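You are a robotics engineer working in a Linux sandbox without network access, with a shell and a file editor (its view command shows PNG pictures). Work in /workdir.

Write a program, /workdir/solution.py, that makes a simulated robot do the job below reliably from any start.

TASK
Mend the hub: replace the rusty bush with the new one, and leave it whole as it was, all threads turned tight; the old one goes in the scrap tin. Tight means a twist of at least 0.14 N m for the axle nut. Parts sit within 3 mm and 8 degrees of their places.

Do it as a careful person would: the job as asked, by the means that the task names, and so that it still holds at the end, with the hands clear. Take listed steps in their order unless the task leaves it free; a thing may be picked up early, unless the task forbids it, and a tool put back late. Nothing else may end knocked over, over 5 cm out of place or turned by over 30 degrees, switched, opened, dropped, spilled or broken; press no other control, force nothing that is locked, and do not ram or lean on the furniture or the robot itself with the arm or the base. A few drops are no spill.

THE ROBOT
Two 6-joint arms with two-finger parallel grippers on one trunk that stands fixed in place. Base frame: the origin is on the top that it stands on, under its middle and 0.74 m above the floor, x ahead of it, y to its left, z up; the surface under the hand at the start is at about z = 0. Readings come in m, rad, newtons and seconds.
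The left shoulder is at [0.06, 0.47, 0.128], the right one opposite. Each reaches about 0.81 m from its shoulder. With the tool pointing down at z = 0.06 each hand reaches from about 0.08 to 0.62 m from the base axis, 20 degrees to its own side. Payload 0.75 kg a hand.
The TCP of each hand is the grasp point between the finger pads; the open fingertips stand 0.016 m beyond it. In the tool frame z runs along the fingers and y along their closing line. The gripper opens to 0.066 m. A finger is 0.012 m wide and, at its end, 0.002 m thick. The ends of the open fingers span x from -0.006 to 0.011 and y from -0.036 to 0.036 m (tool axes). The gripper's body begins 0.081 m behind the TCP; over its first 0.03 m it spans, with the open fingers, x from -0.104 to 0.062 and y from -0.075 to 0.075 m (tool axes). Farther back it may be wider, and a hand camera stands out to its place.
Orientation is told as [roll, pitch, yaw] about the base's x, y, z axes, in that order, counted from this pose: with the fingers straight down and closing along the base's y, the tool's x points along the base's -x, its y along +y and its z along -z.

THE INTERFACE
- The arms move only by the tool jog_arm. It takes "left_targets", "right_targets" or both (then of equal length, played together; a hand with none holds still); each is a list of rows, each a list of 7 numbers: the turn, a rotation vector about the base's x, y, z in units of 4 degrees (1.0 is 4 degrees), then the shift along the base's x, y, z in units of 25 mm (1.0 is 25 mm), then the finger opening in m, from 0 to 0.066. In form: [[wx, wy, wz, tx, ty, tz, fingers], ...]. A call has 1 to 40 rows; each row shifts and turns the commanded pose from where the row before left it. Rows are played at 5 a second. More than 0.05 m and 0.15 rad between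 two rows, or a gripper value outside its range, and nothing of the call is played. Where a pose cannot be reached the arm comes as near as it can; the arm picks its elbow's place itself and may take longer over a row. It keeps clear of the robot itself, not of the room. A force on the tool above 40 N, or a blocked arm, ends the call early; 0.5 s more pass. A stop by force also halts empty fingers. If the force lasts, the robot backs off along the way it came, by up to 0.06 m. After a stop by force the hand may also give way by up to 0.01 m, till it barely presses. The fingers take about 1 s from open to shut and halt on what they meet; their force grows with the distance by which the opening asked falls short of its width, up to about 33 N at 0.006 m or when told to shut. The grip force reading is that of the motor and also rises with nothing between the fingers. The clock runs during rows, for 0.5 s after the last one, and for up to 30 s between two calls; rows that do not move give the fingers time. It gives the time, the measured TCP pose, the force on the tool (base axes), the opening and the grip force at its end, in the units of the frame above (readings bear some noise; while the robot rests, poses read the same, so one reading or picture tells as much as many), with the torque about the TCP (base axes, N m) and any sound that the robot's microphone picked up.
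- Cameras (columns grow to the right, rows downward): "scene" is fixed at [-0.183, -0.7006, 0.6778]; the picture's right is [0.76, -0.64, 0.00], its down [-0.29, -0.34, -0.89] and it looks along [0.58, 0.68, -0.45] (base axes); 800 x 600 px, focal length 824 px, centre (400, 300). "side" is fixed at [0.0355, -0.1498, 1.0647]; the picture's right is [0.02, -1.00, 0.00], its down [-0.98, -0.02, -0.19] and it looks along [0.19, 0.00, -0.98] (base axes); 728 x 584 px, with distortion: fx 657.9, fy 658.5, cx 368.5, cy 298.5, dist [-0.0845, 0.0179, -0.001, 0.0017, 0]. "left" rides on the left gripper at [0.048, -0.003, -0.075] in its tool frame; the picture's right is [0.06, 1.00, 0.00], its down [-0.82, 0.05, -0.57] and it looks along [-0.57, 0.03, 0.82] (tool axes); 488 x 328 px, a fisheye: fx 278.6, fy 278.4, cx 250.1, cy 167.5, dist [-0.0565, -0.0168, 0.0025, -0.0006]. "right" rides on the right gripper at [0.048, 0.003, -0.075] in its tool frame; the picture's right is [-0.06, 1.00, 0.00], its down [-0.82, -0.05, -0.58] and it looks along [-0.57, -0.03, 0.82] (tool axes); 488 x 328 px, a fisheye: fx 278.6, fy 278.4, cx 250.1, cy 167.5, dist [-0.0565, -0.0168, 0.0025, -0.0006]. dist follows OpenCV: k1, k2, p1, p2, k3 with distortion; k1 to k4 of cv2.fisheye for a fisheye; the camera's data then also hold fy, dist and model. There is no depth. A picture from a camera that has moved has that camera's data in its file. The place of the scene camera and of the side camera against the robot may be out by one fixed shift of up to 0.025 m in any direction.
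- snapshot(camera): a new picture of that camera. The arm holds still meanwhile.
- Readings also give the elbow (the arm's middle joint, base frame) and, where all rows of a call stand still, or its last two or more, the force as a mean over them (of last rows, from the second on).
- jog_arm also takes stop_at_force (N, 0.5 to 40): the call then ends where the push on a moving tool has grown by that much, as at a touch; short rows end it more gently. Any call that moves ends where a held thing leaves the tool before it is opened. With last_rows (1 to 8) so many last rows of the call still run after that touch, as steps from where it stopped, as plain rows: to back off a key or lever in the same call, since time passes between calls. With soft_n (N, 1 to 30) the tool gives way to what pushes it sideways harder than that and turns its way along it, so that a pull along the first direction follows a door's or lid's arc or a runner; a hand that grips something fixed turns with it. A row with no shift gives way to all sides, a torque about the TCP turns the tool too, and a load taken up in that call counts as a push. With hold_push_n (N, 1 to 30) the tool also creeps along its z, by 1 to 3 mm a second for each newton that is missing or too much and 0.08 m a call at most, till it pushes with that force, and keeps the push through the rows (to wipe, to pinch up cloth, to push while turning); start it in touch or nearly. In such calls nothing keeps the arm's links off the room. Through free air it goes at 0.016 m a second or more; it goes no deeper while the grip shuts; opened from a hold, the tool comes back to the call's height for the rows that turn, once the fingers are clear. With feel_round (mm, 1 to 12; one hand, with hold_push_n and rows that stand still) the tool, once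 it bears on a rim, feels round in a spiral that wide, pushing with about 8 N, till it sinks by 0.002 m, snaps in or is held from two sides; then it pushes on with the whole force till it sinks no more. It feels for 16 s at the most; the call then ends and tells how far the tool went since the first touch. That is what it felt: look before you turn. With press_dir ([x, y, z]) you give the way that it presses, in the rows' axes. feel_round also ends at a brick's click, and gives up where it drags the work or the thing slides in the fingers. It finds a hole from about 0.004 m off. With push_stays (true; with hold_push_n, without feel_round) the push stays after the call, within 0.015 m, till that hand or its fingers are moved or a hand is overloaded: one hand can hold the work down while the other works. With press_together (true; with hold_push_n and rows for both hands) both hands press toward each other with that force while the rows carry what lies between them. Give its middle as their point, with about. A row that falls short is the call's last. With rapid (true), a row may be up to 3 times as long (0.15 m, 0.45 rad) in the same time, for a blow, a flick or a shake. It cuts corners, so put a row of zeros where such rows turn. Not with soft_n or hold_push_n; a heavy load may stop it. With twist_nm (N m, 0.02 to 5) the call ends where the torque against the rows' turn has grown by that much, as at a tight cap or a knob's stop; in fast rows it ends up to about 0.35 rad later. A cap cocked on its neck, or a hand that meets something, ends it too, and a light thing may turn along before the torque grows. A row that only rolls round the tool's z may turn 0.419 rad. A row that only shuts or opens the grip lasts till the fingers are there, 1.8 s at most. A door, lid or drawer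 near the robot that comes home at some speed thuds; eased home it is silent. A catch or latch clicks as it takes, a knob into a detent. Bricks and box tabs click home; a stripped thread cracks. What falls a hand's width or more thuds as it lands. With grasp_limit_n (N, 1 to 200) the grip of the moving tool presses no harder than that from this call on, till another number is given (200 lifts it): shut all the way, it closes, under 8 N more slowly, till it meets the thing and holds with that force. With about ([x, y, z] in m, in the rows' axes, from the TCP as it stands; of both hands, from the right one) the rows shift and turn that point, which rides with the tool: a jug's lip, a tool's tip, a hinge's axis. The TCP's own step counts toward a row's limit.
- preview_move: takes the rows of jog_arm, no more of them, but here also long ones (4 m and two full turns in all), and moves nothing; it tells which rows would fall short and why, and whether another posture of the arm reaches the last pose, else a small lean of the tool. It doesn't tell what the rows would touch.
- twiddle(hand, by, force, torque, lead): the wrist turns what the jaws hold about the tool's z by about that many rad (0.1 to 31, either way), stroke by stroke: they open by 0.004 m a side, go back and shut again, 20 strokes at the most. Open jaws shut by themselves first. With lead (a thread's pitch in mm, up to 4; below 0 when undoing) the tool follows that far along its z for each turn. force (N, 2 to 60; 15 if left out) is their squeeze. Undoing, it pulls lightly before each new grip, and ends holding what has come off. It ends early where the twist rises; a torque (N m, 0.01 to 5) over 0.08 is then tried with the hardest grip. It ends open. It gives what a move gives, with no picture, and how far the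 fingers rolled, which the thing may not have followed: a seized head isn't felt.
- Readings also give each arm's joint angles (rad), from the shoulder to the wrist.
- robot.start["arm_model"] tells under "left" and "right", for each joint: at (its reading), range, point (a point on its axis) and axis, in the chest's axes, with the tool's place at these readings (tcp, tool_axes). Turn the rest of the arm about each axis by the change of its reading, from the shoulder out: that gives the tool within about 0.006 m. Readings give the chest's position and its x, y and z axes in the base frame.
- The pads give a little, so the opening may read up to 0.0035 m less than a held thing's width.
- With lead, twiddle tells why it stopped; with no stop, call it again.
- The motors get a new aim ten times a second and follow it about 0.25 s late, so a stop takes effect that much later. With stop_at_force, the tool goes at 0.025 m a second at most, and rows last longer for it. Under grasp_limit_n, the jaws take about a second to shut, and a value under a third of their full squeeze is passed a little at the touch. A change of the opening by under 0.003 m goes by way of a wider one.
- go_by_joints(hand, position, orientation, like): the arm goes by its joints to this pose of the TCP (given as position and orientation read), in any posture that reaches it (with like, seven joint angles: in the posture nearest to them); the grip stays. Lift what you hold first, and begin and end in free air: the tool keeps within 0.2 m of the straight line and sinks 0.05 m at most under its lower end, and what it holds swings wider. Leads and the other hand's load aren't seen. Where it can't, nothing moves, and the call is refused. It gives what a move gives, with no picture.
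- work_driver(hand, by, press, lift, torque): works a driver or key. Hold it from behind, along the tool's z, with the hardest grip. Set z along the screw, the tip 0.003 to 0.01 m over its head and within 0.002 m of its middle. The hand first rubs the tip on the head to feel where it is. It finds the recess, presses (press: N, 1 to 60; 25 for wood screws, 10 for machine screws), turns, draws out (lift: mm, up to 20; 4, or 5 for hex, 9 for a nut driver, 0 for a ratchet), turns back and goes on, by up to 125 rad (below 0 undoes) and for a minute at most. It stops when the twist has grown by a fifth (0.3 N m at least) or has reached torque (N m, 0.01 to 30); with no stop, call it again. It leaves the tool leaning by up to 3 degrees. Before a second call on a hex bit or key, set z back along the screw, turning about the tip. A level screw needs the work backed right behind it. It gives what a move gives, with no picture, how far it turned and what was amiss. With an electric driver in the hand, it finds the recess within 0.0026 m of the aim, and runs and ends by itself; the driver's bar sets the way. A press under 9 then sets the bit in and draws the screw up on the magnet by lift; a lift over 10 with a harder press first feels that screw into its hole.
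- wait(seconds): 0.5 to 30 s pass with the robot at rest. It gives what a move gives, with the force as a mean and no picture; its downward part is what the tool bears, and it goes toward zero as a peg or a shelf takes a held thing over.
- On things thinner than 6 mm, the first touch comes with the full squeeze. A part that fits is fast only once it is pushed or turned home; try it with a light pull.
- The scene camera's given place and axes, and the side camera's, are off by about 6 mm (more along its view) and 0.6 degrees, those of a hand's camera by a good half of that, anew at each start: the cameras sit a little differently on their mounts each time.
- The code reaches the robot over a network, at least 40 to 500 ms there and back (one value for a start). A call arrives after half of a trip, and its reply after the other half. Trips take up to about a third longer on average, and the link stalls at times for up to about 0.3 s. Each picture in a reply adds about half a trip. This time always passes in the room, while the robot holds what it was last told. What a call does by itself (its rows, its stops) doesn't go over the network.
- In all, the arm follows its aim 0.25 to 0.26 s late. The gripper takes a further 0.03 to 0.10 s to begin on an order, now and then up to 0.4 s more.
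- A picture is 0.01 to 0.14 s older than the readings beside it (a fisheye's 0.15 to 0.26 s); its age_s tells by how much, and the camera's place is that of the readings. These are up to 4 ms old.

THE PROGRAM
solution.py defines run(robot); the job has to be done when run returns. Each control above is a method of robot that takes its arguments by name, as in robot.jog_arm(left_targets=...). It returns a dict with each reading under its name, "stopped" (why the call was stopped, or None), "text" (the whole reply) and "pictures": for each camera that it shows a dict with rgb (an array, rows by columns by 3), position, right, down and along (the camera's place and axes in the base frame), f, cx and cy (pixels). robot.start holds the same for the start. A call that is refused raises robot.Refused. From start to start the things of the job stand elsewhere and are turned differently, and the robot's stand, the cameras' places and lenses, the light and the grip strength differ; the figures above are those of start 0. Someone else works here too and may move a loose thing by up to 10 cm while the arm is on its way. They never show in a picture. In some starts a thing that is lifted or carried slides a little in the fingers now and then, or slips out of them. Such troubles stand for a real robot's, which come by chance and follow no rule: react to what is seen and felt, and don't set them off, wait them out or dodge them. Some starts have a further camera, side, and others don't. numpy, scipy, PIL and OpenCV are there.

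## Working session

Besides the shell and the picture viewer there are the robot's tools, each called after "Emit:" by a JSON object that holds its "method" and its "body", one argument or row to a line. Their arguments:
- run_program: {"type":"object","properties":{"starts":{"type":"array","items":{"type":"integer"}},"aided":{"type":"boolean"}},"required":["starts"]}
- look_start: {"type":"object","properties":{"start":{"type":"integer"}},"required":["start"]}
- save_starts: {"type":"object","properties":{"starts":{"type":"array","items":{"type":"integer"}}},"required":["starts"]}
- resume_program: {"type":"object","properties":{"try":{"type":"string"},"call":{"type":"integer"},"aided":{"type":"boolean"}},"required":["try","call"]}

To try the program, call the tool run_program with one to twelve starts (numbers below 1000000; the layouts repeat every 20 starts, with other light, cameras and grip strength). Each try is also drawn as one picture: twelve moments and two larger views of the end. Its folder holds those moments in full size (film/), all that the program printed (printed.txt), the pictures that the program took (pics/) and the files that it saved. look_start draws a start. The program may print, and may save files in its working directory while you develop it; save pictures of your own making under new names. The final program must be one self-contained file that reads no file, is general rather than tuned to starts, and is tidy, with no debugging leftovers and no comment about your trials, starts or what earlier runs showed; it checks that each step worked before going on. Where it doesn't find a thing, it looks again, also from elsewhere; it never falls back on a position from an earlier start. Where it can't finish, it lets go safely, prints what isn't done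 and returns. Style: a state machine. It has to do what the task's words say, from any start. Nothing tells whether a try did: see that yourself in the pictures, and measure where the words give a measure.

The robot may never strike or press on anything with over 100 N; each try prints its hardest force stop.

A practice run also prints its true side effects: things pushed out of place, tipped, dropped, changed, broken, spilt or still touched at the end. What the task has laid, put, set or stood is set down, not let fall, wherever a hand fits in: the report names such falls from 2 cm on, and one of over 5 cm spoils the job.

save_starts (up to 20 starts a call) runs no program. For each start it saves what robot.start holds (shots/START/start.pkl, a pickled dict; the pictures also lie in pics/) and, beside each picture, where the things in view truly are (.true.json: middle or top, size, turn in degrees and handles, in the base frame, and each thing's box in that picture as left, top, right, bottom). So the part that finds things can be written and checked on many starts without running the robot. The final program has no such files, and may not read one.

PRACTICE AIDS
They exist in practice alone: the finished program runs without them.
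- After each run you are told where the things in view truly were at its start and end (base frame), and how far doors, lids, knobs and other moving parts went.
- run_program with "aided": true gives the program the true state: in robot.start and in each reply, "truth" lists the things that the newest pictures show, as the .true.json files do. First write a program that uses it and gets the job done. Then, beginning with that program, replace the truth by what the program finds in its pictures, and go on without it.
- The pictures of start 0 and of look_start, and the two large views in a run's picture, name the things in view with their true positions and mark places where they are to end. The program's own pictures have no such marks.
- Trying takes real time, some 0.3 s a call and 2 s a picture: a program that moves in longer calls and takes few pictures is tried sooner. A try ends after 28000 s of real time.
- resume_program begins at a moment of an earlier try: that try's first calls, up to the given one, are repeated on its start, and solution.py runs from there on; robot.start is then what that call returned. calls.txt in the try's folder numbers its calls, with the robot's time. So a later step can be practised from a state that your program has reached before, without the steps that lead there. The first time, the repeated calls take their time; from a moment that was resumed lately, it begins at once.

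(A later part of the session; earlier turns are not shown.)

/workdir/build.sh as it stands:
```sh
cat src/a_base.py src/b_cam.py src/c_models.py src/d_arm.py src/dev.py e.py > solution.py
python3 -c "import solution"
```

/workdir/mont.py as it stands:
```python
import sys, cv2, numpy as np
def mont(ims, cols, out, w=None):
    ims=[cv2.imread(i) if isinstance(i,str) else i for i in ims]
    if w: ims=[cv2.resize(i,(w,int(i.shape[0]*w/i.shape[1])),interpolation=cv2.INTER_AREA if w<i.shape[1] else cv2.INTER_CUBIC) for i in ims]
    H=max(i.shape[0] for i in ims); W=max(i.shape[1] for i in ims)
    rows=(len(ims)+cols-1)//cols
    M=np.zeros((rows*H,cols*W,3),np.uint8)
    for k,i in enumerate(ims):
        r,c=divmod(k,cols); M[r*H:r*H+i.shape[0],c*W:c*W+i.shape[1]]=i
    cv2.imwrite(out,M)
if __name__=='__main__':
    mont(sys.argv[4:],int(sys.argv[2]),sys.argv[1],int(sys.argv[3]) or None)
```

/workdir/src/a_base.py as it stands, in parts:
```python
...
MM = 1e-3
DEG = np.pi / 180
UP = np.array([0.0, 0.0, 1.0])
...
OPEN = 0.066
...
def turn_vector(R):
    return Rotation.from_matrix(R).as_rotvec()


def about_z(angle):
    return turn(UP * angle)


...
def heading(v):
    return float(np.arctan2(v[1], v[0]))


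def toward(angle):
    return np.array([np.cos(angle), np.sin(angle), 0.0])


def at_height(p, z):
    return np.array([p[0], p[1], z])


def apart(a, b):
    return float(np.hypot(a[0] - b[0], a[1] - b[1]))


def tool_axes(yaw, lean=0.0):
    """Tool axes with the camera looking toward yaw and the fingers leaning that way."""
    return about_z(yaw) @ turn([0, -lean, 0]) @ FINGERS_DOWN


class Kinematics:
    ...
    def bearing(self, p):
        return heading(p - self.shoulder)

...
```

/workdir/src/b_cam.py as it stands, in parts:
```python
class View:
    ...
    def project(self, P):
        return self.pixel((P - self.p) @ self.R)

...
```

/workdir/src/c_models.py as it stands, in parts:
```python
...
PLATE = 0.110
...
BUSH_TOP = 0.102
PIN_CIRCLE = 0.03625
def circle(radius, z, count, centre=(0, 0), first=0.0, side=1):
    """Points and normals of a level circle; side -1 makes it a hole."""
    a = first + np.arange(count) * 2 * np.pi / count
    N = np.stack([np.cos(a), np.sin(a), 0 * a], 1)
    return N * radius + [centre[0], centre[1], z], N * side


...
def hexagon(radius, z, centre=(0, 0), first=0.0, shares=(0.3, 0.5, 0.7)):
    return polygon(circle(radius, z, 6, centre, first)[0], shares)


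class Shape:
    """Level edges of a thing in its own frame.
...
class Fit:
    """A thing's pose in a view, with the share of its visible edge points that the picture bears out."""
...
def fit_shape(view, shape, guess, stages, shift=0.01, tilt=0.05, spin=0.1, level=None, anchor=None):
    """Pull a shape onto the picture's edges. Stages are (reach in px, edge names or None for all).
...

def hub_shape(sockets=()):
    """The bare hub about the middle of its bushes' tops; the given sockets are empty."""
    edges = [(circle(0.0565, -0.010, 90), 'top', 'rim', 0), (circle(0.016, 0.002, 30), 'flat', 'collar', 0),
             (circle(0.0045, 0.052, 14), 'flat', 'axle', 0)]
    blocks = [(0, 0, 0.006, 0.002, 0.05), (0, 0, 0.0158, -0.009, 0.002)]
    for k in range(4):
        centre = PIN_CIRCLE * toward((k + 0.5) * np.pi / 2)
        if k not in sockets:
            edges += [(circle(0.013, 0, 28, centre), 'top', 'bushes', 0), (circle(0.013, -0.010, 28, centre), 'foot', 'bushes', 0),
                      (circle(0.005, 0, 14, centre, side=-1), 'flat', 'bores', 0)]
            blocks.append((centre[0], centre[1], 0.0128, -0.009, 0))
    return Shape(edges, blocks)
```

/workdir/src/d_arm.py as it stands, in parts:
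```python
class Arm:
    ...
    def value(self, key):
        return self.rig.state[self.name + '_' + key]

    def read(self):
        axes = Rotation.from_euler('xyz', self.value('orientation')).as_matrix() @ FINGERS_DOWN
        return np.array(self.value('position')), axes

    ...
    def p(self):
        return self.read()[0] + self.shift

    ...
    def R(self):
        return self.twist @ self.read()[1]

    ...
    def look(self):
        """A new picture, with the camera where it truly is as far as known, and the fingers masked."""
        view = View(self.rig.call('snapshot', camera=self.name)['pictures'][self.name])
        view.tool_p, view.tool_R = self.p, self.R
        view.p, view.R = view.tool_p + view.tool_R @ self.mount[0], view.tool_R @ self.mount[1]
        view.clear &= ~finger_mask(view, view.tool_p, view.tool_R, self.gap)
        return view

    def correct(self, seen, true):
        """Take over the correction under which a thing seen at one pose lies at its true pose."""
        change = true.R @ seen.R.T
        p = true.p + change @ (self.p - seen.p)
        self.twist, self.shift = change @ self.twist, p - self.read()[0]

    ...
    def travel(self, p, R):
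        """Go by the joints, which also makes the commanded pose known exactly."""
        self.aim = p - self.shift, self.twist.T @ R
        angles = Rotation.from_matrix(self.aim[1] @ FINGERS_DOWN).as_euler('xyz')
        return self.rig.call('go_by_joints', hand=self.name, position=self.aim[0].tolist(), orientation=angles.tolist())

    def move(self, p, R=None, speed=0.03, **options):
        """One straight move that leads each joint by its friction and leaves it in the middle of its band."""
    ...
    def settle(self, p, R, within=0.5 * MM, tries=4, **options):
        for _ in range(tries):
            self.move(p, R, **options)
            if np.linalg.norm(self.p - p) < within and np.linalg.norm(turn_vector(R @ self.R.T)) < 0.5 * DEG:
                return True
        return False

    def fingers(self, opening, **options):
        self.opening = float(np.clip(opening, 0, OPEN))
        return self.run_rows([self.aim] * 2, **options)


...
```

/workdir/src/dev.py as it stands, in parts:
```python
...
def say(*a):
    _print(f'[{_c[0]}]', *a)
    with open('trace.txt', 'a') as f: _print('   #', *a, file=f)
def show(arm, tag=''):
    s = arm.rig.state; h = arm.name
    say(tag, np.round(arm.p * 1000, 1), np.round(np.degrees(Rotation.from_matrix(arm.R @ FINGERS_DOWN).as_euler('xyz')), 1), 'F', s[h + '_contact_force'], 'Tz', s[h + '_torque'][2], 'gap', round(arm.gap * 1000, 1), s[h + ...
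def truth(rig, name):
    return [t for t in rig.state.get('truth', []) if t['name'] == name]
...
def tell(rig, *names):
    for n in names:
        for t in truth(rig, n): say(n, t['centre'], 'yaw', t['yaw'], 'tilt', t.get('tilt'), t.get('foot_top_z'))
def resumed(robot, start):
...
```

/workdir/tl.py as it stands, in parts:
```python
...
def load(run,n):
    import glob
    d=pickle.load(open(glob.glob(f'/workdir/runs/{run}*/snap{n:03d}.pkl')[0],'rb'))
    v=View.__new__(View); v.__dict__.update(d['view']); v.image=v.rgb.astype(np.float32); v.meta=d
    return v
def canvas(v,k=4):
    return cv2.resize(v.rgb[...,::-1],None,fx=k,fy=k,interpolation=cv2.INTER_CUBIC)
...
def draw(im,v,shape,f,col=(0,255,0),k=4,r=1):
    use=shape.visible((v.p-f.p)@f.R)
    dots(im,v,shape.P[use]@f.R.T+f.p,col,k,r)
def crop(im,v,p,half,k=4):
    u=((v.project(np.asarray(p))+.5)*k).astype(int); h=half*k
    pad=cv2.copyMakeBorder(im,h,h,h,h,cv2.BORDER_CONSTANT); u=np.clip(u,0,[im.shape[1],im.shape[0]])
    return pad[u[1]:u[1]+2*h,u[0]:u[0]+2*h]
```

```bash
cd /workdir; python3 - <<'E'
s=open('src/c_models.py').read()
i=s.index('def hub_shape')
s=s[:i]+'''def bush_edges(centre=(0, 0)):
    """The rings on the face of a steel bush."""
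    return [(circle(0.0114, 0, 28, centre), 'flat', 'rings', 1), (circle(0.00665, 0, 16, centre, side=-1), 'flat', 'rings', 1),
            (circle(0.00525, 0, 14, centre, side=-1), 'flat', 'bores', -1)]


def seat_of(k):
    return PIN_CIRCLE * toward((k + 0.5) * np.pi / 2)


def hub_shape(rusty=None, empty=None):
    """The bare hub about the middle of its bushes' tops."""
    edges = [(circle(0.0545, -0.0103, 90), 'top', 'rim', -1), (circle(0.0158, 0.001, 30), 'foot', 'collar', -1),
             (circle(0.0043, 0.0515, 14), 'flat', 'axle', 0)]
    blocks = [(0, 0, 0.006, 0.002, 0.049), (0, 0, 0.0156, -0.009, 0.001)]
    for k in range(4):
        centre = seat_of(k)[:2]
        if k == empty:
            edges.append((circle(0.0134, -0.0103, 36, centre, side=-1), 'foot', 'socket', -1))
            continue
        edges.append((circle(0.013, -0.0103, 28, centre), 'foot', 'feet', 1))
        edges += [(circle(0.013, 0, 28, centre), 'top', 'rust', 1)] if k == rusty else bush_edges(centre)
        blocks.append((*centre, 0.0128, -0.009, 0))
    return Shape(edges, blocks)
'''
open('src/c_models.py','w').write(s)
E
cat > e.py <<'E'


def run(robot):
    rig = resumed(robot, 13); L, Rr = rig.left, rig.right
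    d = pickle.load(open('/workdir/runs/010_start13/snap027.pkl', 'rb')); L.shift, L.twist = d['shift'], d['twist']
    hub = Fit([0.321, 0.059, BUSH_TOP], about_z(-94 * DEG))
    seat = hub.p + hub.R @ seat_of(2); yaw = heading(hub.p - seat); R = tool_axes(yaw)
    bush = Shape(bush_edges())
    def relook(A):
        v = A.look(); v.clear &= hide(v)
        f = fit_shape(v, hub_shape(None, 2), hub, ((6, None), (3, None), (2, None)), shift=0.003, tilt=0.005, spin=0.01)
        say('fit', (f.p - hub.p) * 1000, turn_vector(f.R @ hub.R.T) / DEG, round(f.share, 2), f.count)
        if f.share > 0.6: A.correct(f, hub)
        return v
    hide = lambda v: True
    L.move(at_height(L.p, 0.19)); L.travel(at_height(seat, 0.19), R); relook(L)
    new = Fit([0.256, 0.188, 0.036], np.eye(3))
    for z in (0.19, 0.08, 0.06, 0.0425, 0.0425):
        L.settle(at_height(new.p, z), R, 1 * MM, tries=2)
        v = L.look(); f = fit_shape(v, bush, new, ((8, None), (4, None), (2, None), (1.5, None)), shift=0.005, level=0.003, tilt=0.001, spin=0.001)
        say('bush', (f.p - new.p) * 1000, f.share)
        if f.share > 0.6 and z < 0.1: L.shift = L.shift + new.p - f.p
    L.fingers(0); show(L, 'shut')
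    def inhand():
        v = L.look(); f = fit_shape(v, bush, Fit(L.p + L.R @ hold, np.eye(3)), ((6, None), (3, None), (2, None), (1.5, None)), shift=0.002, tilt=0.001, spin=0.001)
        h = L.R.T @ (f.p - L.p); say('in hand', h * 1000, f.share); return h
    hold = L.R.T @ (new.p - L.p); say(hold * 1000)
    hold = inhand()
    L.move(at_height(L.p, 0.19), R); hold = inhand()
    def hide(v):
        P = np.concatenate([circle(0.0145, z, 24)[0] for z in (0.001, -0.025)]) + v.tool_p + v.tool_R @ hold
        m = np.zeros(v.clear.shape, np.uint8); cv2.fillConvexPoly(m, cv2.convexHull(v.project(P).astype(np.int32)), 1); return m == 0
    L.move(at_height(seat, 0.19), R); relook(L)
    goal = lambda z, off=np.zeros(3): at_height(seat + off, z) - R @ hold
    for off in ((0, 0), (0.8, 0), (0, -1.2), (-1.8, 0), (0, 2.5)):
        off = np.r_[off, 0] * MM
        L.move(goal(0.125, off), R); relook(L); L.settle(goal(0.119, off), R, 0.5 * MM); relook(L); hold = inhand()
        L.settle(goal(0.119, off), R, 0.5 * MM)
        say('off', off * 1000, (L.p - goal(0.119)) * 1000)
        for z in (0.114, 0.110, 0.106):
            L.move(goal(z, off), R, speed=0.002); say('  ', z, (L.p - goal(z)) * 1000, L.value('contact_force'), rig.state['stopped'])
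        L.look(); tell(rig, 'bush') if False else say([t for t in truth(rig, 'bush') if apart(t['centre'], seat) < 0.01])
        L.edges = L.SAG + np.stack([-L.BAND, L.BAND])
E
./build.sh; tail -1 runs/011_start13/calls.txt
```

```text
188 342.1 s snapshot
```

Emit:
{"method": "resume_program", "body": {
  "try": "runs/011_start13",
  "call": 188,
  "aided": true
}}

```text
start 13: the program ran to its end; ended at 499 s after 94 calls; force stops 0; side effects: rh bush2 is still touched; rh sprocket is still touched; picture: runs/012_start13/film.png
truly, at the start (base frame, m): rear wheel hub middle [0.321, 0.059, 0.083], turned -94.0 degrees; bush middle [0.256, 0.188, 0.024], turned 72.0 degrees; gold sprocket middle [0.321, 0.059, 0.105], turned -94.0 degrees; axle spacer middle [0.321, 0.059, 0.132], turned -94.0 degrees; axle nut middle [0.321, 0.059, 0.144], turned -94.0 degrees; tin top [0.349, 0.226, 0.016], turned 104.0 degrees; scrap tin middle [0.349, 0.226, 0.027], turned 104.0 degrees; grey job board middle [0.345, 0.027, 0.01], turned -89.0 degrees; orange t-shirt middle [0.458, 0.447, 0.044], its own corners (two of the hem, then the upper outer ends) [[0.552, 0.455, 0.003], [0.448, 0.429, 0.002], [0.539, 0.576, 0.012], [0.527, 0.388, 0.001]], the middle of its top edge [0.348, 0.479, 0.005], 12% lying open; rear hub leaflet middle [0.609, 0.025, 0.133], turned -90.0 degrees
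truly, at the end (base frame, m): rear wheel hub middle [0.321, 0.059, 0.083], turned -94.0 degrees; bush middle [0.345, 0.031, 0.09], turned -94.0 degrees; bush middle [0.349, 0.083, 0.09], turned -94.0 degrees; bush middle [0.296, 0.088, 0.094], turned 71.0 degrees; bush middle [0.293, 0.035, 0.09], turned -94.0 degrees; gold sprocket middle [0.304, -0.196, 0.186], turned -94.0 degrees; axle spacer middle [0.235, 0.306, 0.019], turned -78.0 degrees; axle nut middle [0.259, 0.268, 0.018], turned -45.0 degrees; rusty bush middle [0.346, 0.222, 0.028], turned -31.0 degrees; tin top [0.349, 0.226, 0.016], turned 104.0 degrees; grey job board middle [0.345, 0.027, 0.01], turned -89.0 degrees; scrap tin middle [0.349, 0.226, 0.027], turned 104.0 degrees; rear hub leaflet middle [0.609, 0.025, 0.133], turned -90.0 degrees; spark plug carton middle [0.215, -0.48, 0.012], turned -90.0 degrees; orange t-shirt middle [0.458, 0.447, 0.044], its own corners (two of the hem, then the upper outer ends) [[0.552, 0.455, 0.003], [0.448, 0.429, 0.002], [0.539, 0.576, 0.012], [0.527, 0.388, 0.001]], the middle of its top edge [0.348, 0.479, 0.005], 12% lying open
, -2.1] None
[35]    0.106 [ 0.2678  0.1729 -0.4782] [-0.4, 0.5, -2.4] None
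[36] [{'name': 'bush', 'centre': [0.297, 0.087, 0.094], 'size': [0.026, 0.026, 0.024], 'yaw': 72.0, 'tilt': 0, 'foot_top_z': [0.081, 0.106]}]
[38] fit [-0.226   0.2465  0.0148] [-0.0049  0.0358 -0.0579] 0.92 59
[43] fit [-0.0312 -0.127  -0.2353] [ 0.0005 -0.0086  0.0169] 0.97 61
[44] in hand [0.2782 0.042  6.8716] 0.7884615384615384
[48] off [0.8 0.  0. ] [ 0.574  -0.3367  0.0437]
[49]    0.114 [-0.026   0.5633 -1.0563] [2.5, -3.2, -1.1] None
[50]    0.11 [ 0.474  -0.2367 -1.2563] [0.8, -3.5, -1.2] None
[51]    0.106 [ 0.674  -0.3367  0.2437] [2.9, -7.7, 1.1] None
[52] [{'name': 'bush', 'centre': [0.297, 0.087, 0.094], 'size': [0.026, 0.026, 0.024], 'yaw': 71.0, 'tilt': 0, 'foot_top_z': [0.082, 0.106]}]
[54] fit [-0.0855  0.2316 -0.136 ] [ 0.0058 -0.0173  0.0564] 0.9 63
[56] fit [ 0.1668 -0.2784  0.3911] [-0.0258  0.023  -0.0926] 0.9 60
[57] in hand [0.2207 0.037  6.976 ] 0.7884615384615384
[61] off [ 0.  -1.2  0. ] [ 1.11   -0.8581  0.3912]
[62]    0.114 [ 0.41    0.1419 -0.3088] [0.0, 0.7, -2.6] None
[63]    0.11 [ 0.41   -0.5581 -0.6088] [2.6, -2.8, 1.9] None
[64]    0.106 [ 0.61   -0.2581 -0.2088] [-2.9, 4.5, -3.6] None
[65] [{'name': 'bush', 'centre': [0.297, 0.087, 0.094], 'size': [0.026, 0.026, 0.024], 'yaw': 72.0, 'tilt': 0, 'foot_top_z': [0.082, 0.106]}]
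[67] fit [ 0.0922  0.3529 -0.0615] [ 0.0403 -0.0476  0.0694] 0.9 61
[72] fit [-0.2976  0.0797 -0.2834] [-0.0353  0.0039 -0.0068] 0.9 59
[73] in hand [0.1834 0.0228 7.0296] 0.7884615384615384
[74] off [-1.8  0.   0. ] [-1.8177 -0.0937 -0.1002]
[75]    0.114 [-0.4177 -0.3937  0.7998] [3.4, -3.6, 1.1] None
[76]    0.11 [-0.3177  0.1063  0.5998] [1.5, -1.0, -3.8] None
[77]    0.106 [-0.1177  0.1063  0.3998] [1.8, -1.4, -2.7] None
[78] [{'name': 'bush', 'centre': [0.296, 0.087, 0.094], 'size': [0.026, 0.026, 0.024], 'yaw': 72.0, 'tilt': 2, 'foot_top_z': [0.082, 0.107]}]
[80] fit [ 0.1634 -0.205   0.1206] [ 0.0258  0.0236 -0.0059] 0.97 60
[85] fit [ 0.0369  0.0371 -0.2558] [-0.0214  0.0221 -0.0205] 0.92 61
[86] in hand [0.5577 0.0391 6.6509] 0.8076923076923077
[90] off [0.  2.5 0. ] [-0.7864  2.1618 -0.4075]
[91]    0.114 [0.2136 1.7618 2.9925] [3.2, -6.0, 1.4] None
[92]    0.11 [-0.5864  1.0618  1.2925] [0.4, -3.1, -1.3] None
[93]    0.106 [-0.6864  1.0618  0.8925] [1.7, -3.3, -0.7] None
[94] [{'name': 'bush', 'centre': [0.296, 0.088, 0.094], 'size': [0.026, 0.026, 0.024], 'yaw': 71.0, 'tilt': 3, 'foot_top_z': [0.081, 0.107]}]
```

```bash
cd /workdir/runs/010_start13; python3 ../../mont.py ../../v/a.png 3 600 snap014.png snap016.png snap017.png snap020.png snap024.png snap025.png snap003.png snap005.png snap006.png snap008.png snap010.png snap013.png
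```

```text
(no output)
```

View /workdir/v/a.png

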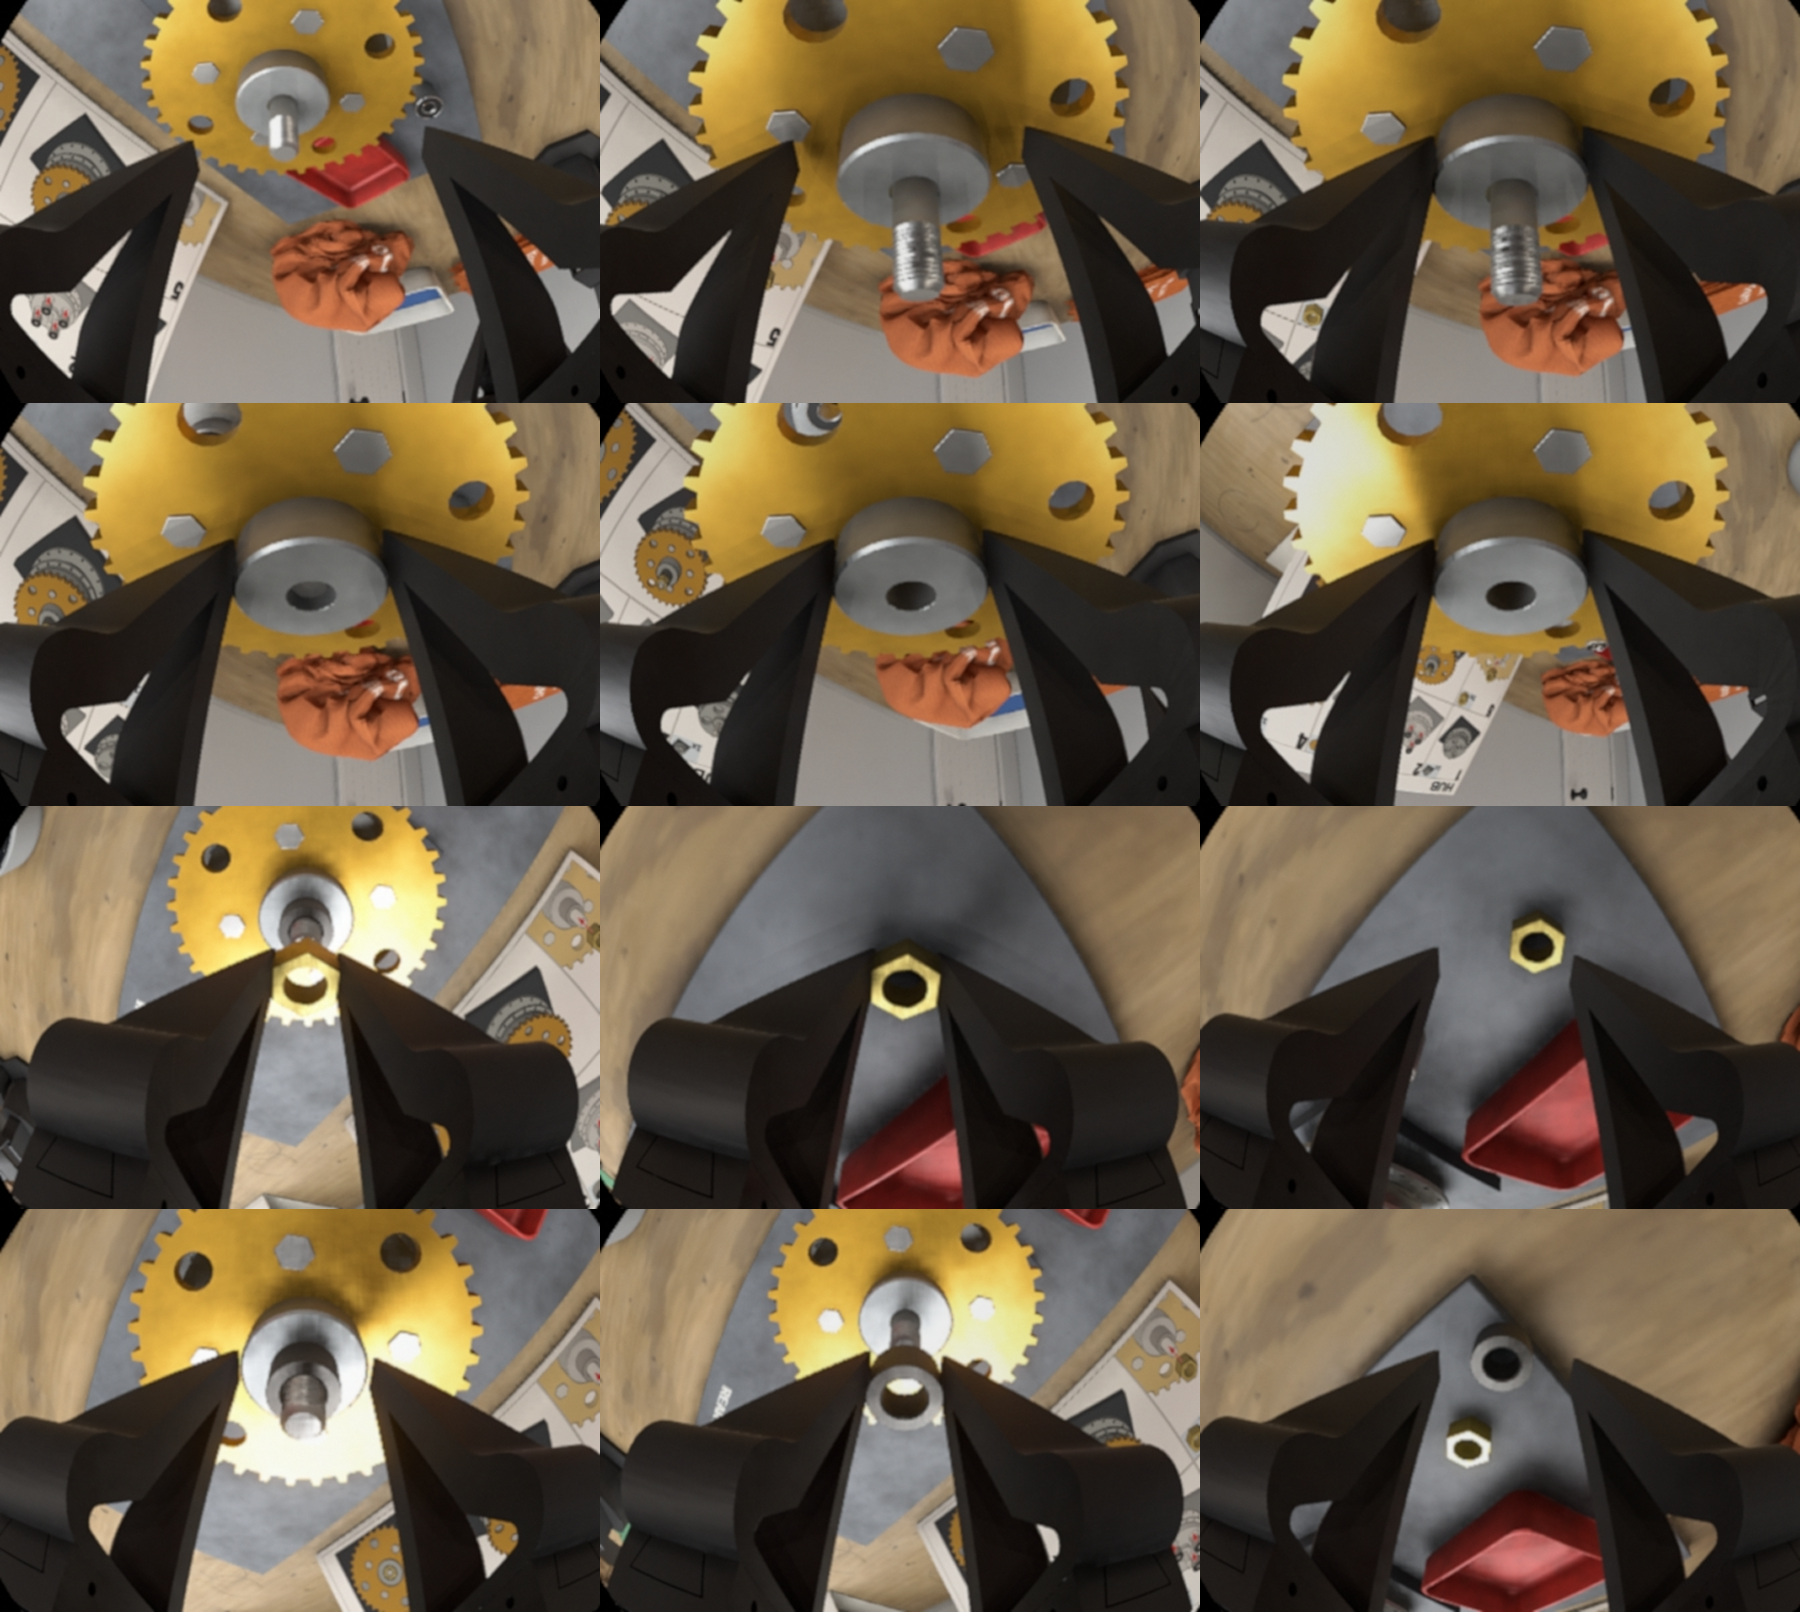

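```bash
cd /workdir; cat > e.py <<'E'


def run(robot):
    rig = resumed(robot, 13); L, Rr = rig.left, rig.right
    d = pickle.load(open('/workdir/runs/010_start13/snap027.pkl', 'rb')); L.shift, L.twist = d['shift'], d['twist']
    d = pickle.load(open('/workdir/runs/010_start13/snap017.pkl', 'rb')); Rr.shift, Rr.twist = d['shift'], d['twist']
    p0, R0 = d['view']['tool_p'], d['view']['tool_R']
    hub = Fit([0.321, 0.059, PLATE], about_z(-94 * DEG))
    L.move(L.p - UP * 0.004); L.fingers(0.04); L.move(at_height(L.p, 0.19)); L.look(); say([t for t in truth(rig, 'bush')])
    az = L.kin.bearing(hub.p)
    L.travel(at_height(hub.p - toward(az) * 0.16, 0.16), tool_axes(az, 0.2))
    Rr.travel(np.array([0.3, -0.15, 0.23]), R0)
    for off, spin in (((0, 0), 0), ((1.5, 0), 0), ((0, -2.5), 0), ((0, 0), 3), ((0, 0), -5), ((-3.5, 0), 0), ((0, 0), 0)):
        off = np.r_[off, 0] * MM; R = about_z(spin * DEG) @ R0; p = hub.p + about_z(spin * DEG) @ (p0 - hub.p) + off
        Rr.move(p + UP * 0.075, R); Rr.settle(p + UP * 0.057, R, 0.7 * MM)
        say('off', off * 1000, spin, (Rr.p - p - UP * 0.057) * 1000); L.look(); tell(rig, 'gold sprocket')
        for z in (0.05, 0.044, 0.034, 0.022, 0.014, 0.007, 0.0):
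            Rr.move(p + UP * z, R, speed=0.003); say('  ', z, (Rr.p - p - UP * z) * 1000, Rr.value('contact_force'), rig.state['stopped'])
            if Rr.p[2] - p[2] - z > 0.006: break
        L.look(); tell(rig, 'gold sprocket', 'rear wheel hub')
        Rr.edges = Rr.SAG + np.stack([-Rr.BAND, Rr.BAND])
    Rr.fingers(OPEN); Rr.move(Rr.p + UP * 0.07); Rr.look(); tell(rig, 'gold sprocket')
    Rr.move(np.array([0.3, -0.3, 0.25]), R0)
E
./build.sh; tail -1 runs/012_start13/calls.txt
```

```text
282 499.0 s snapshot
```

Emit:
{"method": "resume_program", "body": {
  "try": "runs/012_start13",
  "call": 282,
  "aided": true
}}

```text
start 13: the program ran to its end; ended at 700 s after 99 calls; force stops 0; side effects: none; picture: runs/013_start13/film.png
truly, at the start (base frame, m): rear wheel hub middle [0.321, 0.059, 0.083], turned -94.0 degrees; bush middle [0.256, 0.188, 0.024], turned 72.0 degrees; gold sprocket middle [0.321, 0.059, 0.105], turned -94.0 degrees; axle spacer middle [0.321, 0.059, 0.132], turned -94.0 degrees; axle nut middle [0.321, 0.059, 0.144], turned -94.0 degrees; tin top [0.349, 0.226, 0.016], turned 104.0 degrees; scrap tin middle [0.349, 0.226, 0.027], turned 104.0 degrees; grey job board middle [0.345, 0.027, 0.01], turned -89.0 degrees; orange t-shirt middle [0.458, 0.447, 0.044], its own corners (two of the hem, then the upper outer ends) [[0.552, 0.455, 0.003], [0.448, 0.429, 0.002], [0.539, 0.576, 0.012], [0.527, 0.388, 0.001]], the middle of its top edge [0.348, 0.479, 0.005], 12% lying open; rear hub leaflet middle [0.609, 0.025, 0.133], turned -90.0 degrees
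truly, at the end (base frame, m): rear wheel hub middle [0.321, 0.059, 0.083], turned -94.0 degrees; bush middle [0.345, 0.031, 0.09], turned -95.0 degrees; bush middle [0.296, 0.086, 0.09], turned 75.0 degrees; bush middle [0.293, 0.034, 0.09], turned -93.0 degrees; gold sprocket middle [0.321, 0.059, 0.105], turned -94.0 degrees; axle spacer middle [0.235, 0.306, 0.019], turned -78.0 degrees; axle nut middle [0.259, 0.268, 0.018], turned -45.0 degrees; rusty bush middle [0.346, 0.222, 0.028], turned -31.0 degrees; tin top [0.349, 0.225, 0.016], turned 104.0 degrees; scrap tin middle [0.349, 0.225, 0.027], turned 104.0 degrees; grey job board middle [0.345, 0.026, 0.01], turned -89.0 degrees; fork seal carton middle [0.368, -0.48, 0.01], turned -90.0 degrees; spark plug carton middle [0.215, -0.48, 0.012], turned -90.0 degrees; orange t-shirt middle [0.458, 0.447, 0.044], its own corners (two of the hem, then the upper outer ends) [[0.552, 0.455, 0.003], [0.448, 0.429, 0.002], [0.539, 0.576, 0.012], [0.527, 0.388, 0.001]], the middle of its top edge [0.348, 0.479, 0.005], 12% lying open; rear hub leaflet middle [0.609, 0.025, 0.133], turned -90.0 degrees
4.0 tilt 0 [0.085, 0.126]
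[45] rear wheel hub [0.321, 0.059, 0.083] yaw -94.0 tilt 0 [0.012, 0.154]
[50] off [0. 0. 0.] 3 [0.84   1.4953 3.4   ]
[51] gold sprocket [0.322, 0.061, 0.165] yaw -90.0 tilt 0 [0.144, 0.186]
[52]    0.05 [0.54   0.7953 5.7   ] [0.8, 2.3, -1.3] None
[53]    0.044 [ 0.04   -0.4047 -5.6   ] [5.5, 11.9, -2.2] None
[54]    0.034 [0.14   0.0953 1.2   ] [4.0, 7.7, -2.0] None
[55]    0.022 [-0.26   -0.7047 -0.5   ] [0.1, -0.8, -4.2] None
[56]    0.014 [-0.46   -0.1047  1.6   ] [1.7, 5.1, -0.6] None
[57]    0.007 [-0.36   -0.0047  0.4   ] [0.4, -0.1, -1.9] None
[58]    0.0 [-0.46    0.3953  1.5   ] [-2.6, -4.5, -5.7] None
[59] gold sprocket [0.321, 0.059, 0.106] yaw -92.0 tilt 1 [0.084, 0.129]
[59] rear wheel hub [0.321, 0.059, 0.083] yaw -94.0 tilt 0 [0.012, 0.154]
[64] off [0. 0. 0.] -5 [1.121  0.0114 1.4   ]
[65] gold sprocket [0.322, 0.059, 0.163] yaw -99.0 tilt 1 [0.141, 0.185]
[66]    0.05 [ 0.121   0.8114 -0.3   ] [5.6, 13.0, 1.4] None
[67]    0.044 [-0.179  -0.5886 -2.9   ] [0.8, 1.0, -4.5] None
[68]    0.034 [ 0.521  -0.0886  0.4   ] [5.4, 11.9, 0.2] None
[69]    0.022 [ 0.021  -0.5886 -1.5   ] [-1.0, -3.4, -7.5] None
[70]    0.014 [-0.679   0.6114  4.    ] [3.5, 8.7, 1.6] None
[71]    0.007 [-0.279   0.8114 10.5   ] [0.9, 2.0, 4.3] None
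[72] gold sprocket [0.321, 0.06, 0.122] yaw -99.0 tilt 1 [0.1, 0.144]
[72] rear wheel hub [0.321, 0.059, 0.083] yaw -94.0 tilt 0 [0.012, 0.154]
[77] off [-3.5  0.   0. ] 0 [-1.   0.3  0. ]
[78] gold sprocket [0.316, 0.059, 0.162] yaw -94.0 tilt 2 [0.138, 0.185]
[79]    0.05 [-0.7  0.8  1.5] [2.4, 3.7, -1.9] None
[80]    0.044 [-0.8  0.7  7. ] [7.1, 14.4, 7.3] None
[81] gold sprocket [0.317, 0.06, 0.156] yaw -94.0 tilt 1 [0.134, 0.177]
[81] rear wheel hub [0.321, 0.059, 0.083] yaw -94.0 tilt 0 [0.012, 0.154]
[86] off [0. 0. 0.] 0 [ 1.3 -0.7  1.7]
[87] gold sprocket [0.322, 0.058, 0.163] yaw -94.0 tilt 1 [0.14, 0.186]
[88]    0.05 [-2.  -1.7  2.9] [-7.4, -14.0, -9.4] None
[89]    0.044 [-0.4 -0.6 -4.2] [1.5, 3.1, -4.0] None
[90]    0.034 [0.  0.2 0.5] [2.3, 5.2, -3.9] None
[91]    0.022 [ 0.2 -0.1  0.5] [0.9, -0.2, -4.3] None
[92]    0.014 [-0.4 -0.6 -0.7] [-0.9, -1.9, -5.5] None
[93]    0.007 [-0.4  0.  -2.9] [-1.4, -1.7, -6.6] None
[94]    0.0 [-0.3  0.3  3. ] [4.4, 7.9, 2.0] None
[95] gold sprocket [0.321, 0.059, 0.108] yaw -94.0 tilt 1 [0.085, 0.13]
[95] rear wheel hub [0.321, 0.059, 0.083] yaw -94.0 tilt 0 [0.012, 0.154]
[98] gold sprocket [0.321, 0.059, 0.105] yaw -94.0 tilt 0 [0.084, 0.125]
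```

```bash
cd /workdir; cut -c1-130 runs/013_start13/printed.txt; cd runs/013_start13;  python3 ../../mont.py ../../v/a.png 3 600 snap001.png snap002.png snap005.png
```

```text
[4] [{'name': 'bush', 'centre': [0.345, 0.031, 0.09], 'size': [0.026, 0.026, 0.024], 'yaw': -94.0, 'tilt': 0, 'foot_top_z': [0.078
[11] off [0. 0. 0.] 0 [ 0.6 -0.5  0.2]
[12] gold sprocket [0.321, 0.059, 0.162] yaw -93.0 tilt 0 [0.141, 0.182]
[13]    0.05 [0.9 0.6 1.9] [3.7, 7.4, -2.3] None
[14]    0.044 [ 0.7 -0.2  1.6] [3.5, 7.0, -2.0] None
[15]    0.034 [-0.3 -1.  -0.6] [-1.0, -1.7, -7.3] None
[16]    0.022 [0.1 0.1 1.9] [2.4, 4.0, -0.8] None
[17]    0.014 [-0.1  0.5  2.1] [4.3, 10.0, -0.4] None
[18]    0.007 [-0.6 -0.2 -0.8] [5.0, 9.6, -1.2] None
[19]    0.0 [-0.1  0.7 -0.1] [4.6, 9.6, -1.1] None
[20] gold sprocket [0.321, 0.06, 0.105] yaw -94.0 tilt 0 [0.084, 0.125]
[20] rear wheel hub [0.321, 0.059, 0.083] yaw -94.0 tilt 0 [0.012, 0.154]
[25] off [1.5 0.  0. ] 0 [ 1.5 -0.5  1.3]
[26] gold sprocket [0.324, 0.058, 0.163] yaw -93.0 tilt 0 [0.142, 0.184]
[27]    0.05 [-1.3 -0.2 -3.1] [-1.5, -1.8, -6.9] None
[28]    0.044 [-0.6 -0.3  3.6] [5.3, 11.1, 0.9] None
[29]    0.034 [-0.9  0.1 -0.3] [-1.6, -5.4, -6.8] None
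[30]    0.022 [-1.   0.6 11.2] [2.8, 6.4, 10.9] None
[31] gold sprocket [0.322, 0.06, 0.138] yaw -94.0 tilt 1 [0.115, 0.161]
[31] rear wheel hub [0.321, 0.059, 0.083] yaw -94.0 tilt 0 [0.012, 0.154]
[36] off [ 0.  -2.5  0. ] 0 [ 1.2  2.5 -1. ]
[37] gold sprocket [0.322, 0.059, 0.161] yaw -93.0 tilt 1 [0.139, 0.182]
[38]    0.05 [0.1 0.5 1.8] [-3.3, -4.4, -4.4] None
[39]    0.044 [-0.1  1.6 -3.1] [1.9, 3.3, -4.9] None
[40]    0.034 [-0.1  1.3  4.3] [6.1, 13.2, 2.0] None
[41]    0.022 [-0.4  1.4  2.6] [-1.9, -2.6, -10.4] None
[42]    0.014 [-0.7  1.6  0.3] [0.2, 2.5, -8.6] None
[43]    0.007 [-0.8  1.6  3.1] [3.5, 7.8, -3.9] None
[44]    0.0 [-1.   1.5  0.9] [7.1, 14.7, -3.0] None
[45] gold sprocket [0.321, 0.058, 0.106] yaw -94.0 tilt 0 [0.085, 0.126]
[45] rear wheel hub [0.321, 0.059, 0.083] yaw -94.0 tilt 0 [0.012, 0.154]
[50] off [0. 0. 0.] 3 [0.84   1.4953 3.4   ]
[51] gold sprocket [0.322, 0.061, 0.165] yaw -90.0 tilt 0 [0.144, 0.186]
[52]    0.05 [0.54   0.7953 5.7   ] [0.8, 2.3, -1.3] None
[53]    0.044 [ 0.04   -0.4047 -5.6   ] [5.5, 11.9, -2.2] None
[54]    0.034 [0.14   0.0953 1.2   ] [4.0, 7.7, -2.0] None
[55]    0.022 [-0.26   -0.7047 -0.5   ] [0.1, -0.8, -4.2] None
[56]    0.014 [-0.46   -0.1047  1.6   ] [1.7, 5.1, -0.6] None
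[57]    0.007 [-0.36   -0.0047  0.4   ] [0.4, -0.1, -1.9] None
[58]    0.0 [-0.46    0.3953  1.5   ] [-2.6, -4.5, -5.7] None
[59] gold sprocket [0.321, 0.059, 0.106] yaw -92.0 tilt 1 [0.084, 0.129]
[59] rear wheel hub [0.321, 0.059, 0.083] yaw -94.0 tilt 0 [0.012, 0.154]
[64] off [0. 0. 0.] -5 [1.121  0.0114 1.4   ]
[65] gold sprocket [0.322, 0.059, 0.163] yaw -99.0 tilt 1 [0.141, 0.185]
[66]    0.05 [ 0.121   0.8114 -0.3   ] [5.6, 13.0, 1.4] None
[67]    0.044 [-0.179  -0.5886 -2.9   ] [0.8, 1.0, -4.5] None
[68]    0.034 [ 0.521  -0.0886  0.4   ] [5.4, 11.9, 0.2] None
[69]    0.022 [ 0.021  -0.5886 -1.5   ] [-1.0, -3.4, -7.5] None
[70]    0.014 [-0.679   0.6114  4.    ] [3.5, 8.7, 1.6] None
[71]    0.007 [-0.279   0.8114 10.5   ] [0.9, 2.0, 4.3] None
[72] gold sprocket [0.321, 0.06, 0.122] yaw -99.0 tilt 1 [0.1, 0.144]
[72] rear wheel hub [0.321, 0.059, 0.083] yaw -94.0 tilt 0 [0.012, 0.154]
[77] off [-3.5  0.   0. ] 0 [-1.   0.3  0. ]
[78] gold sprocket [0.316, 0.059, 0.162] yaw -94.0 tilt 2 [0.138, 0.185]
[79]    0.05 [-0.7  0.8  1.5] [2.4, 3.7, -1.9] None
[80]    0.044 [-0.8  0.7  7. ] [7.1, 14.4, 7.3] None
[81] gold sprocket [0.317, 0.06, 0.156] yaw -94.0 tilt 1 [0.134, 0.177]
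[81] rear wheel hub [0.321, 0.059, 0.083] yaw -94.0 tilt 0 [0.012, 0.154]
[86] off [0. 0. 0.] 0 [ 1.3 -0.7  1.7]
[87] gold sprocket [0.322, 0.058, 0.163] yaw -94.0 tilt 1 [0.14, 0.186]
[88]    0.05 [-2.  -1.7  2.9] [-7.4, -14.0, -9.4] None
[89]    0.044 [-0.4 -0.6 -4.2] [1.5, 3.1, -4.0] None
[90]    0.034 [0.  0.2 0.5] [2.3, 5.2, -3.9] None
[91]    0.022 [ 0.2 -0.1  0.5] [0.9, -0.2, -4.3] None
[92]    0.014 [-0.4 -0.6 -0.7] [-0.9, -1.9, -5.5] None
[93]    0.007 [-0.4  0.  -2.9] [-1.4, -1.7, -6.6] None
[94]    0.0 [-0.3  0.3  3. ] [4.4, 7.9, 2.0] None
[95] gold sprocket [0.321, 0.059, 0.108] yaw -94.0 tilt 1 [0.085, 0.13]
[95] rear wheel hub [0.321, 0.059, 0.083] yaw -94.0 tilt 0 [0.012, 0.154]
[98] gold sprocket [0.321, 0.059, 0.105] yaw -94.0 tilt 0 [0.084, 0.125]
```

```bash
cd /workdir; cat > t5.py <<'E'
from tl import *
ims=[]
for run,n,p,kind in (('010',5,[0.259,0.268,0.023],'n'),('010',6,[0.259,0.268,0.023],'n'),('010',3,[0.320,0.06,0.182],'n'),('010',10,[0.321,0.059,0.186],'s'),('010',12,[0.235,0.306,0.026],'s'),('010',13,[0.235,0.306,0.026],'s')):
    v=load(run,n)
    if kind=='n':
        S=Shape([(hexagon(0.01097,0),'flat','o',0),(circle(0.006,0,20,side=-1),'flat','b',0)]); R=about_z((-65 if n==3 else -45)*DEG)
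    else:
        S=Shape([(circle(0.011,0,30),'flat','o',0),(circle(0.0068,0,20,side=-1),'flat','b',0)]); R=np.eye(3)
    f=fit_shape(v,S,Fit(p,R),((9,None),(5,None),(3,None),(2,None)),shift=0.004,tilt=0.001,spin=0.05,level=0.001)
    print(n,(f.p-p)*1000,f.share)
    im=canvas(v,8); draw(im,v,S,f,k=8,r=2); ims.append(crop(im,v,f.p,40,8))
mont(ims,3,'v/a.png')
E
python3 t5.py
```

```text
5 [ 2.5145  1.5531 -0.1861] 0.9375
6 [ 2.6443  1.4399 -0.32  ] 0.9473684210526315
3 [ 0.9373 -0.0577  0.1971] 0.6875
10 [ 0.5951 -1.4877 -0.7523] 0.8461538461538461
12 [2.2554 1.4766 0.0112] 0.95
13 [ 2.4292  1.3747 -0.4169] 0.9
```

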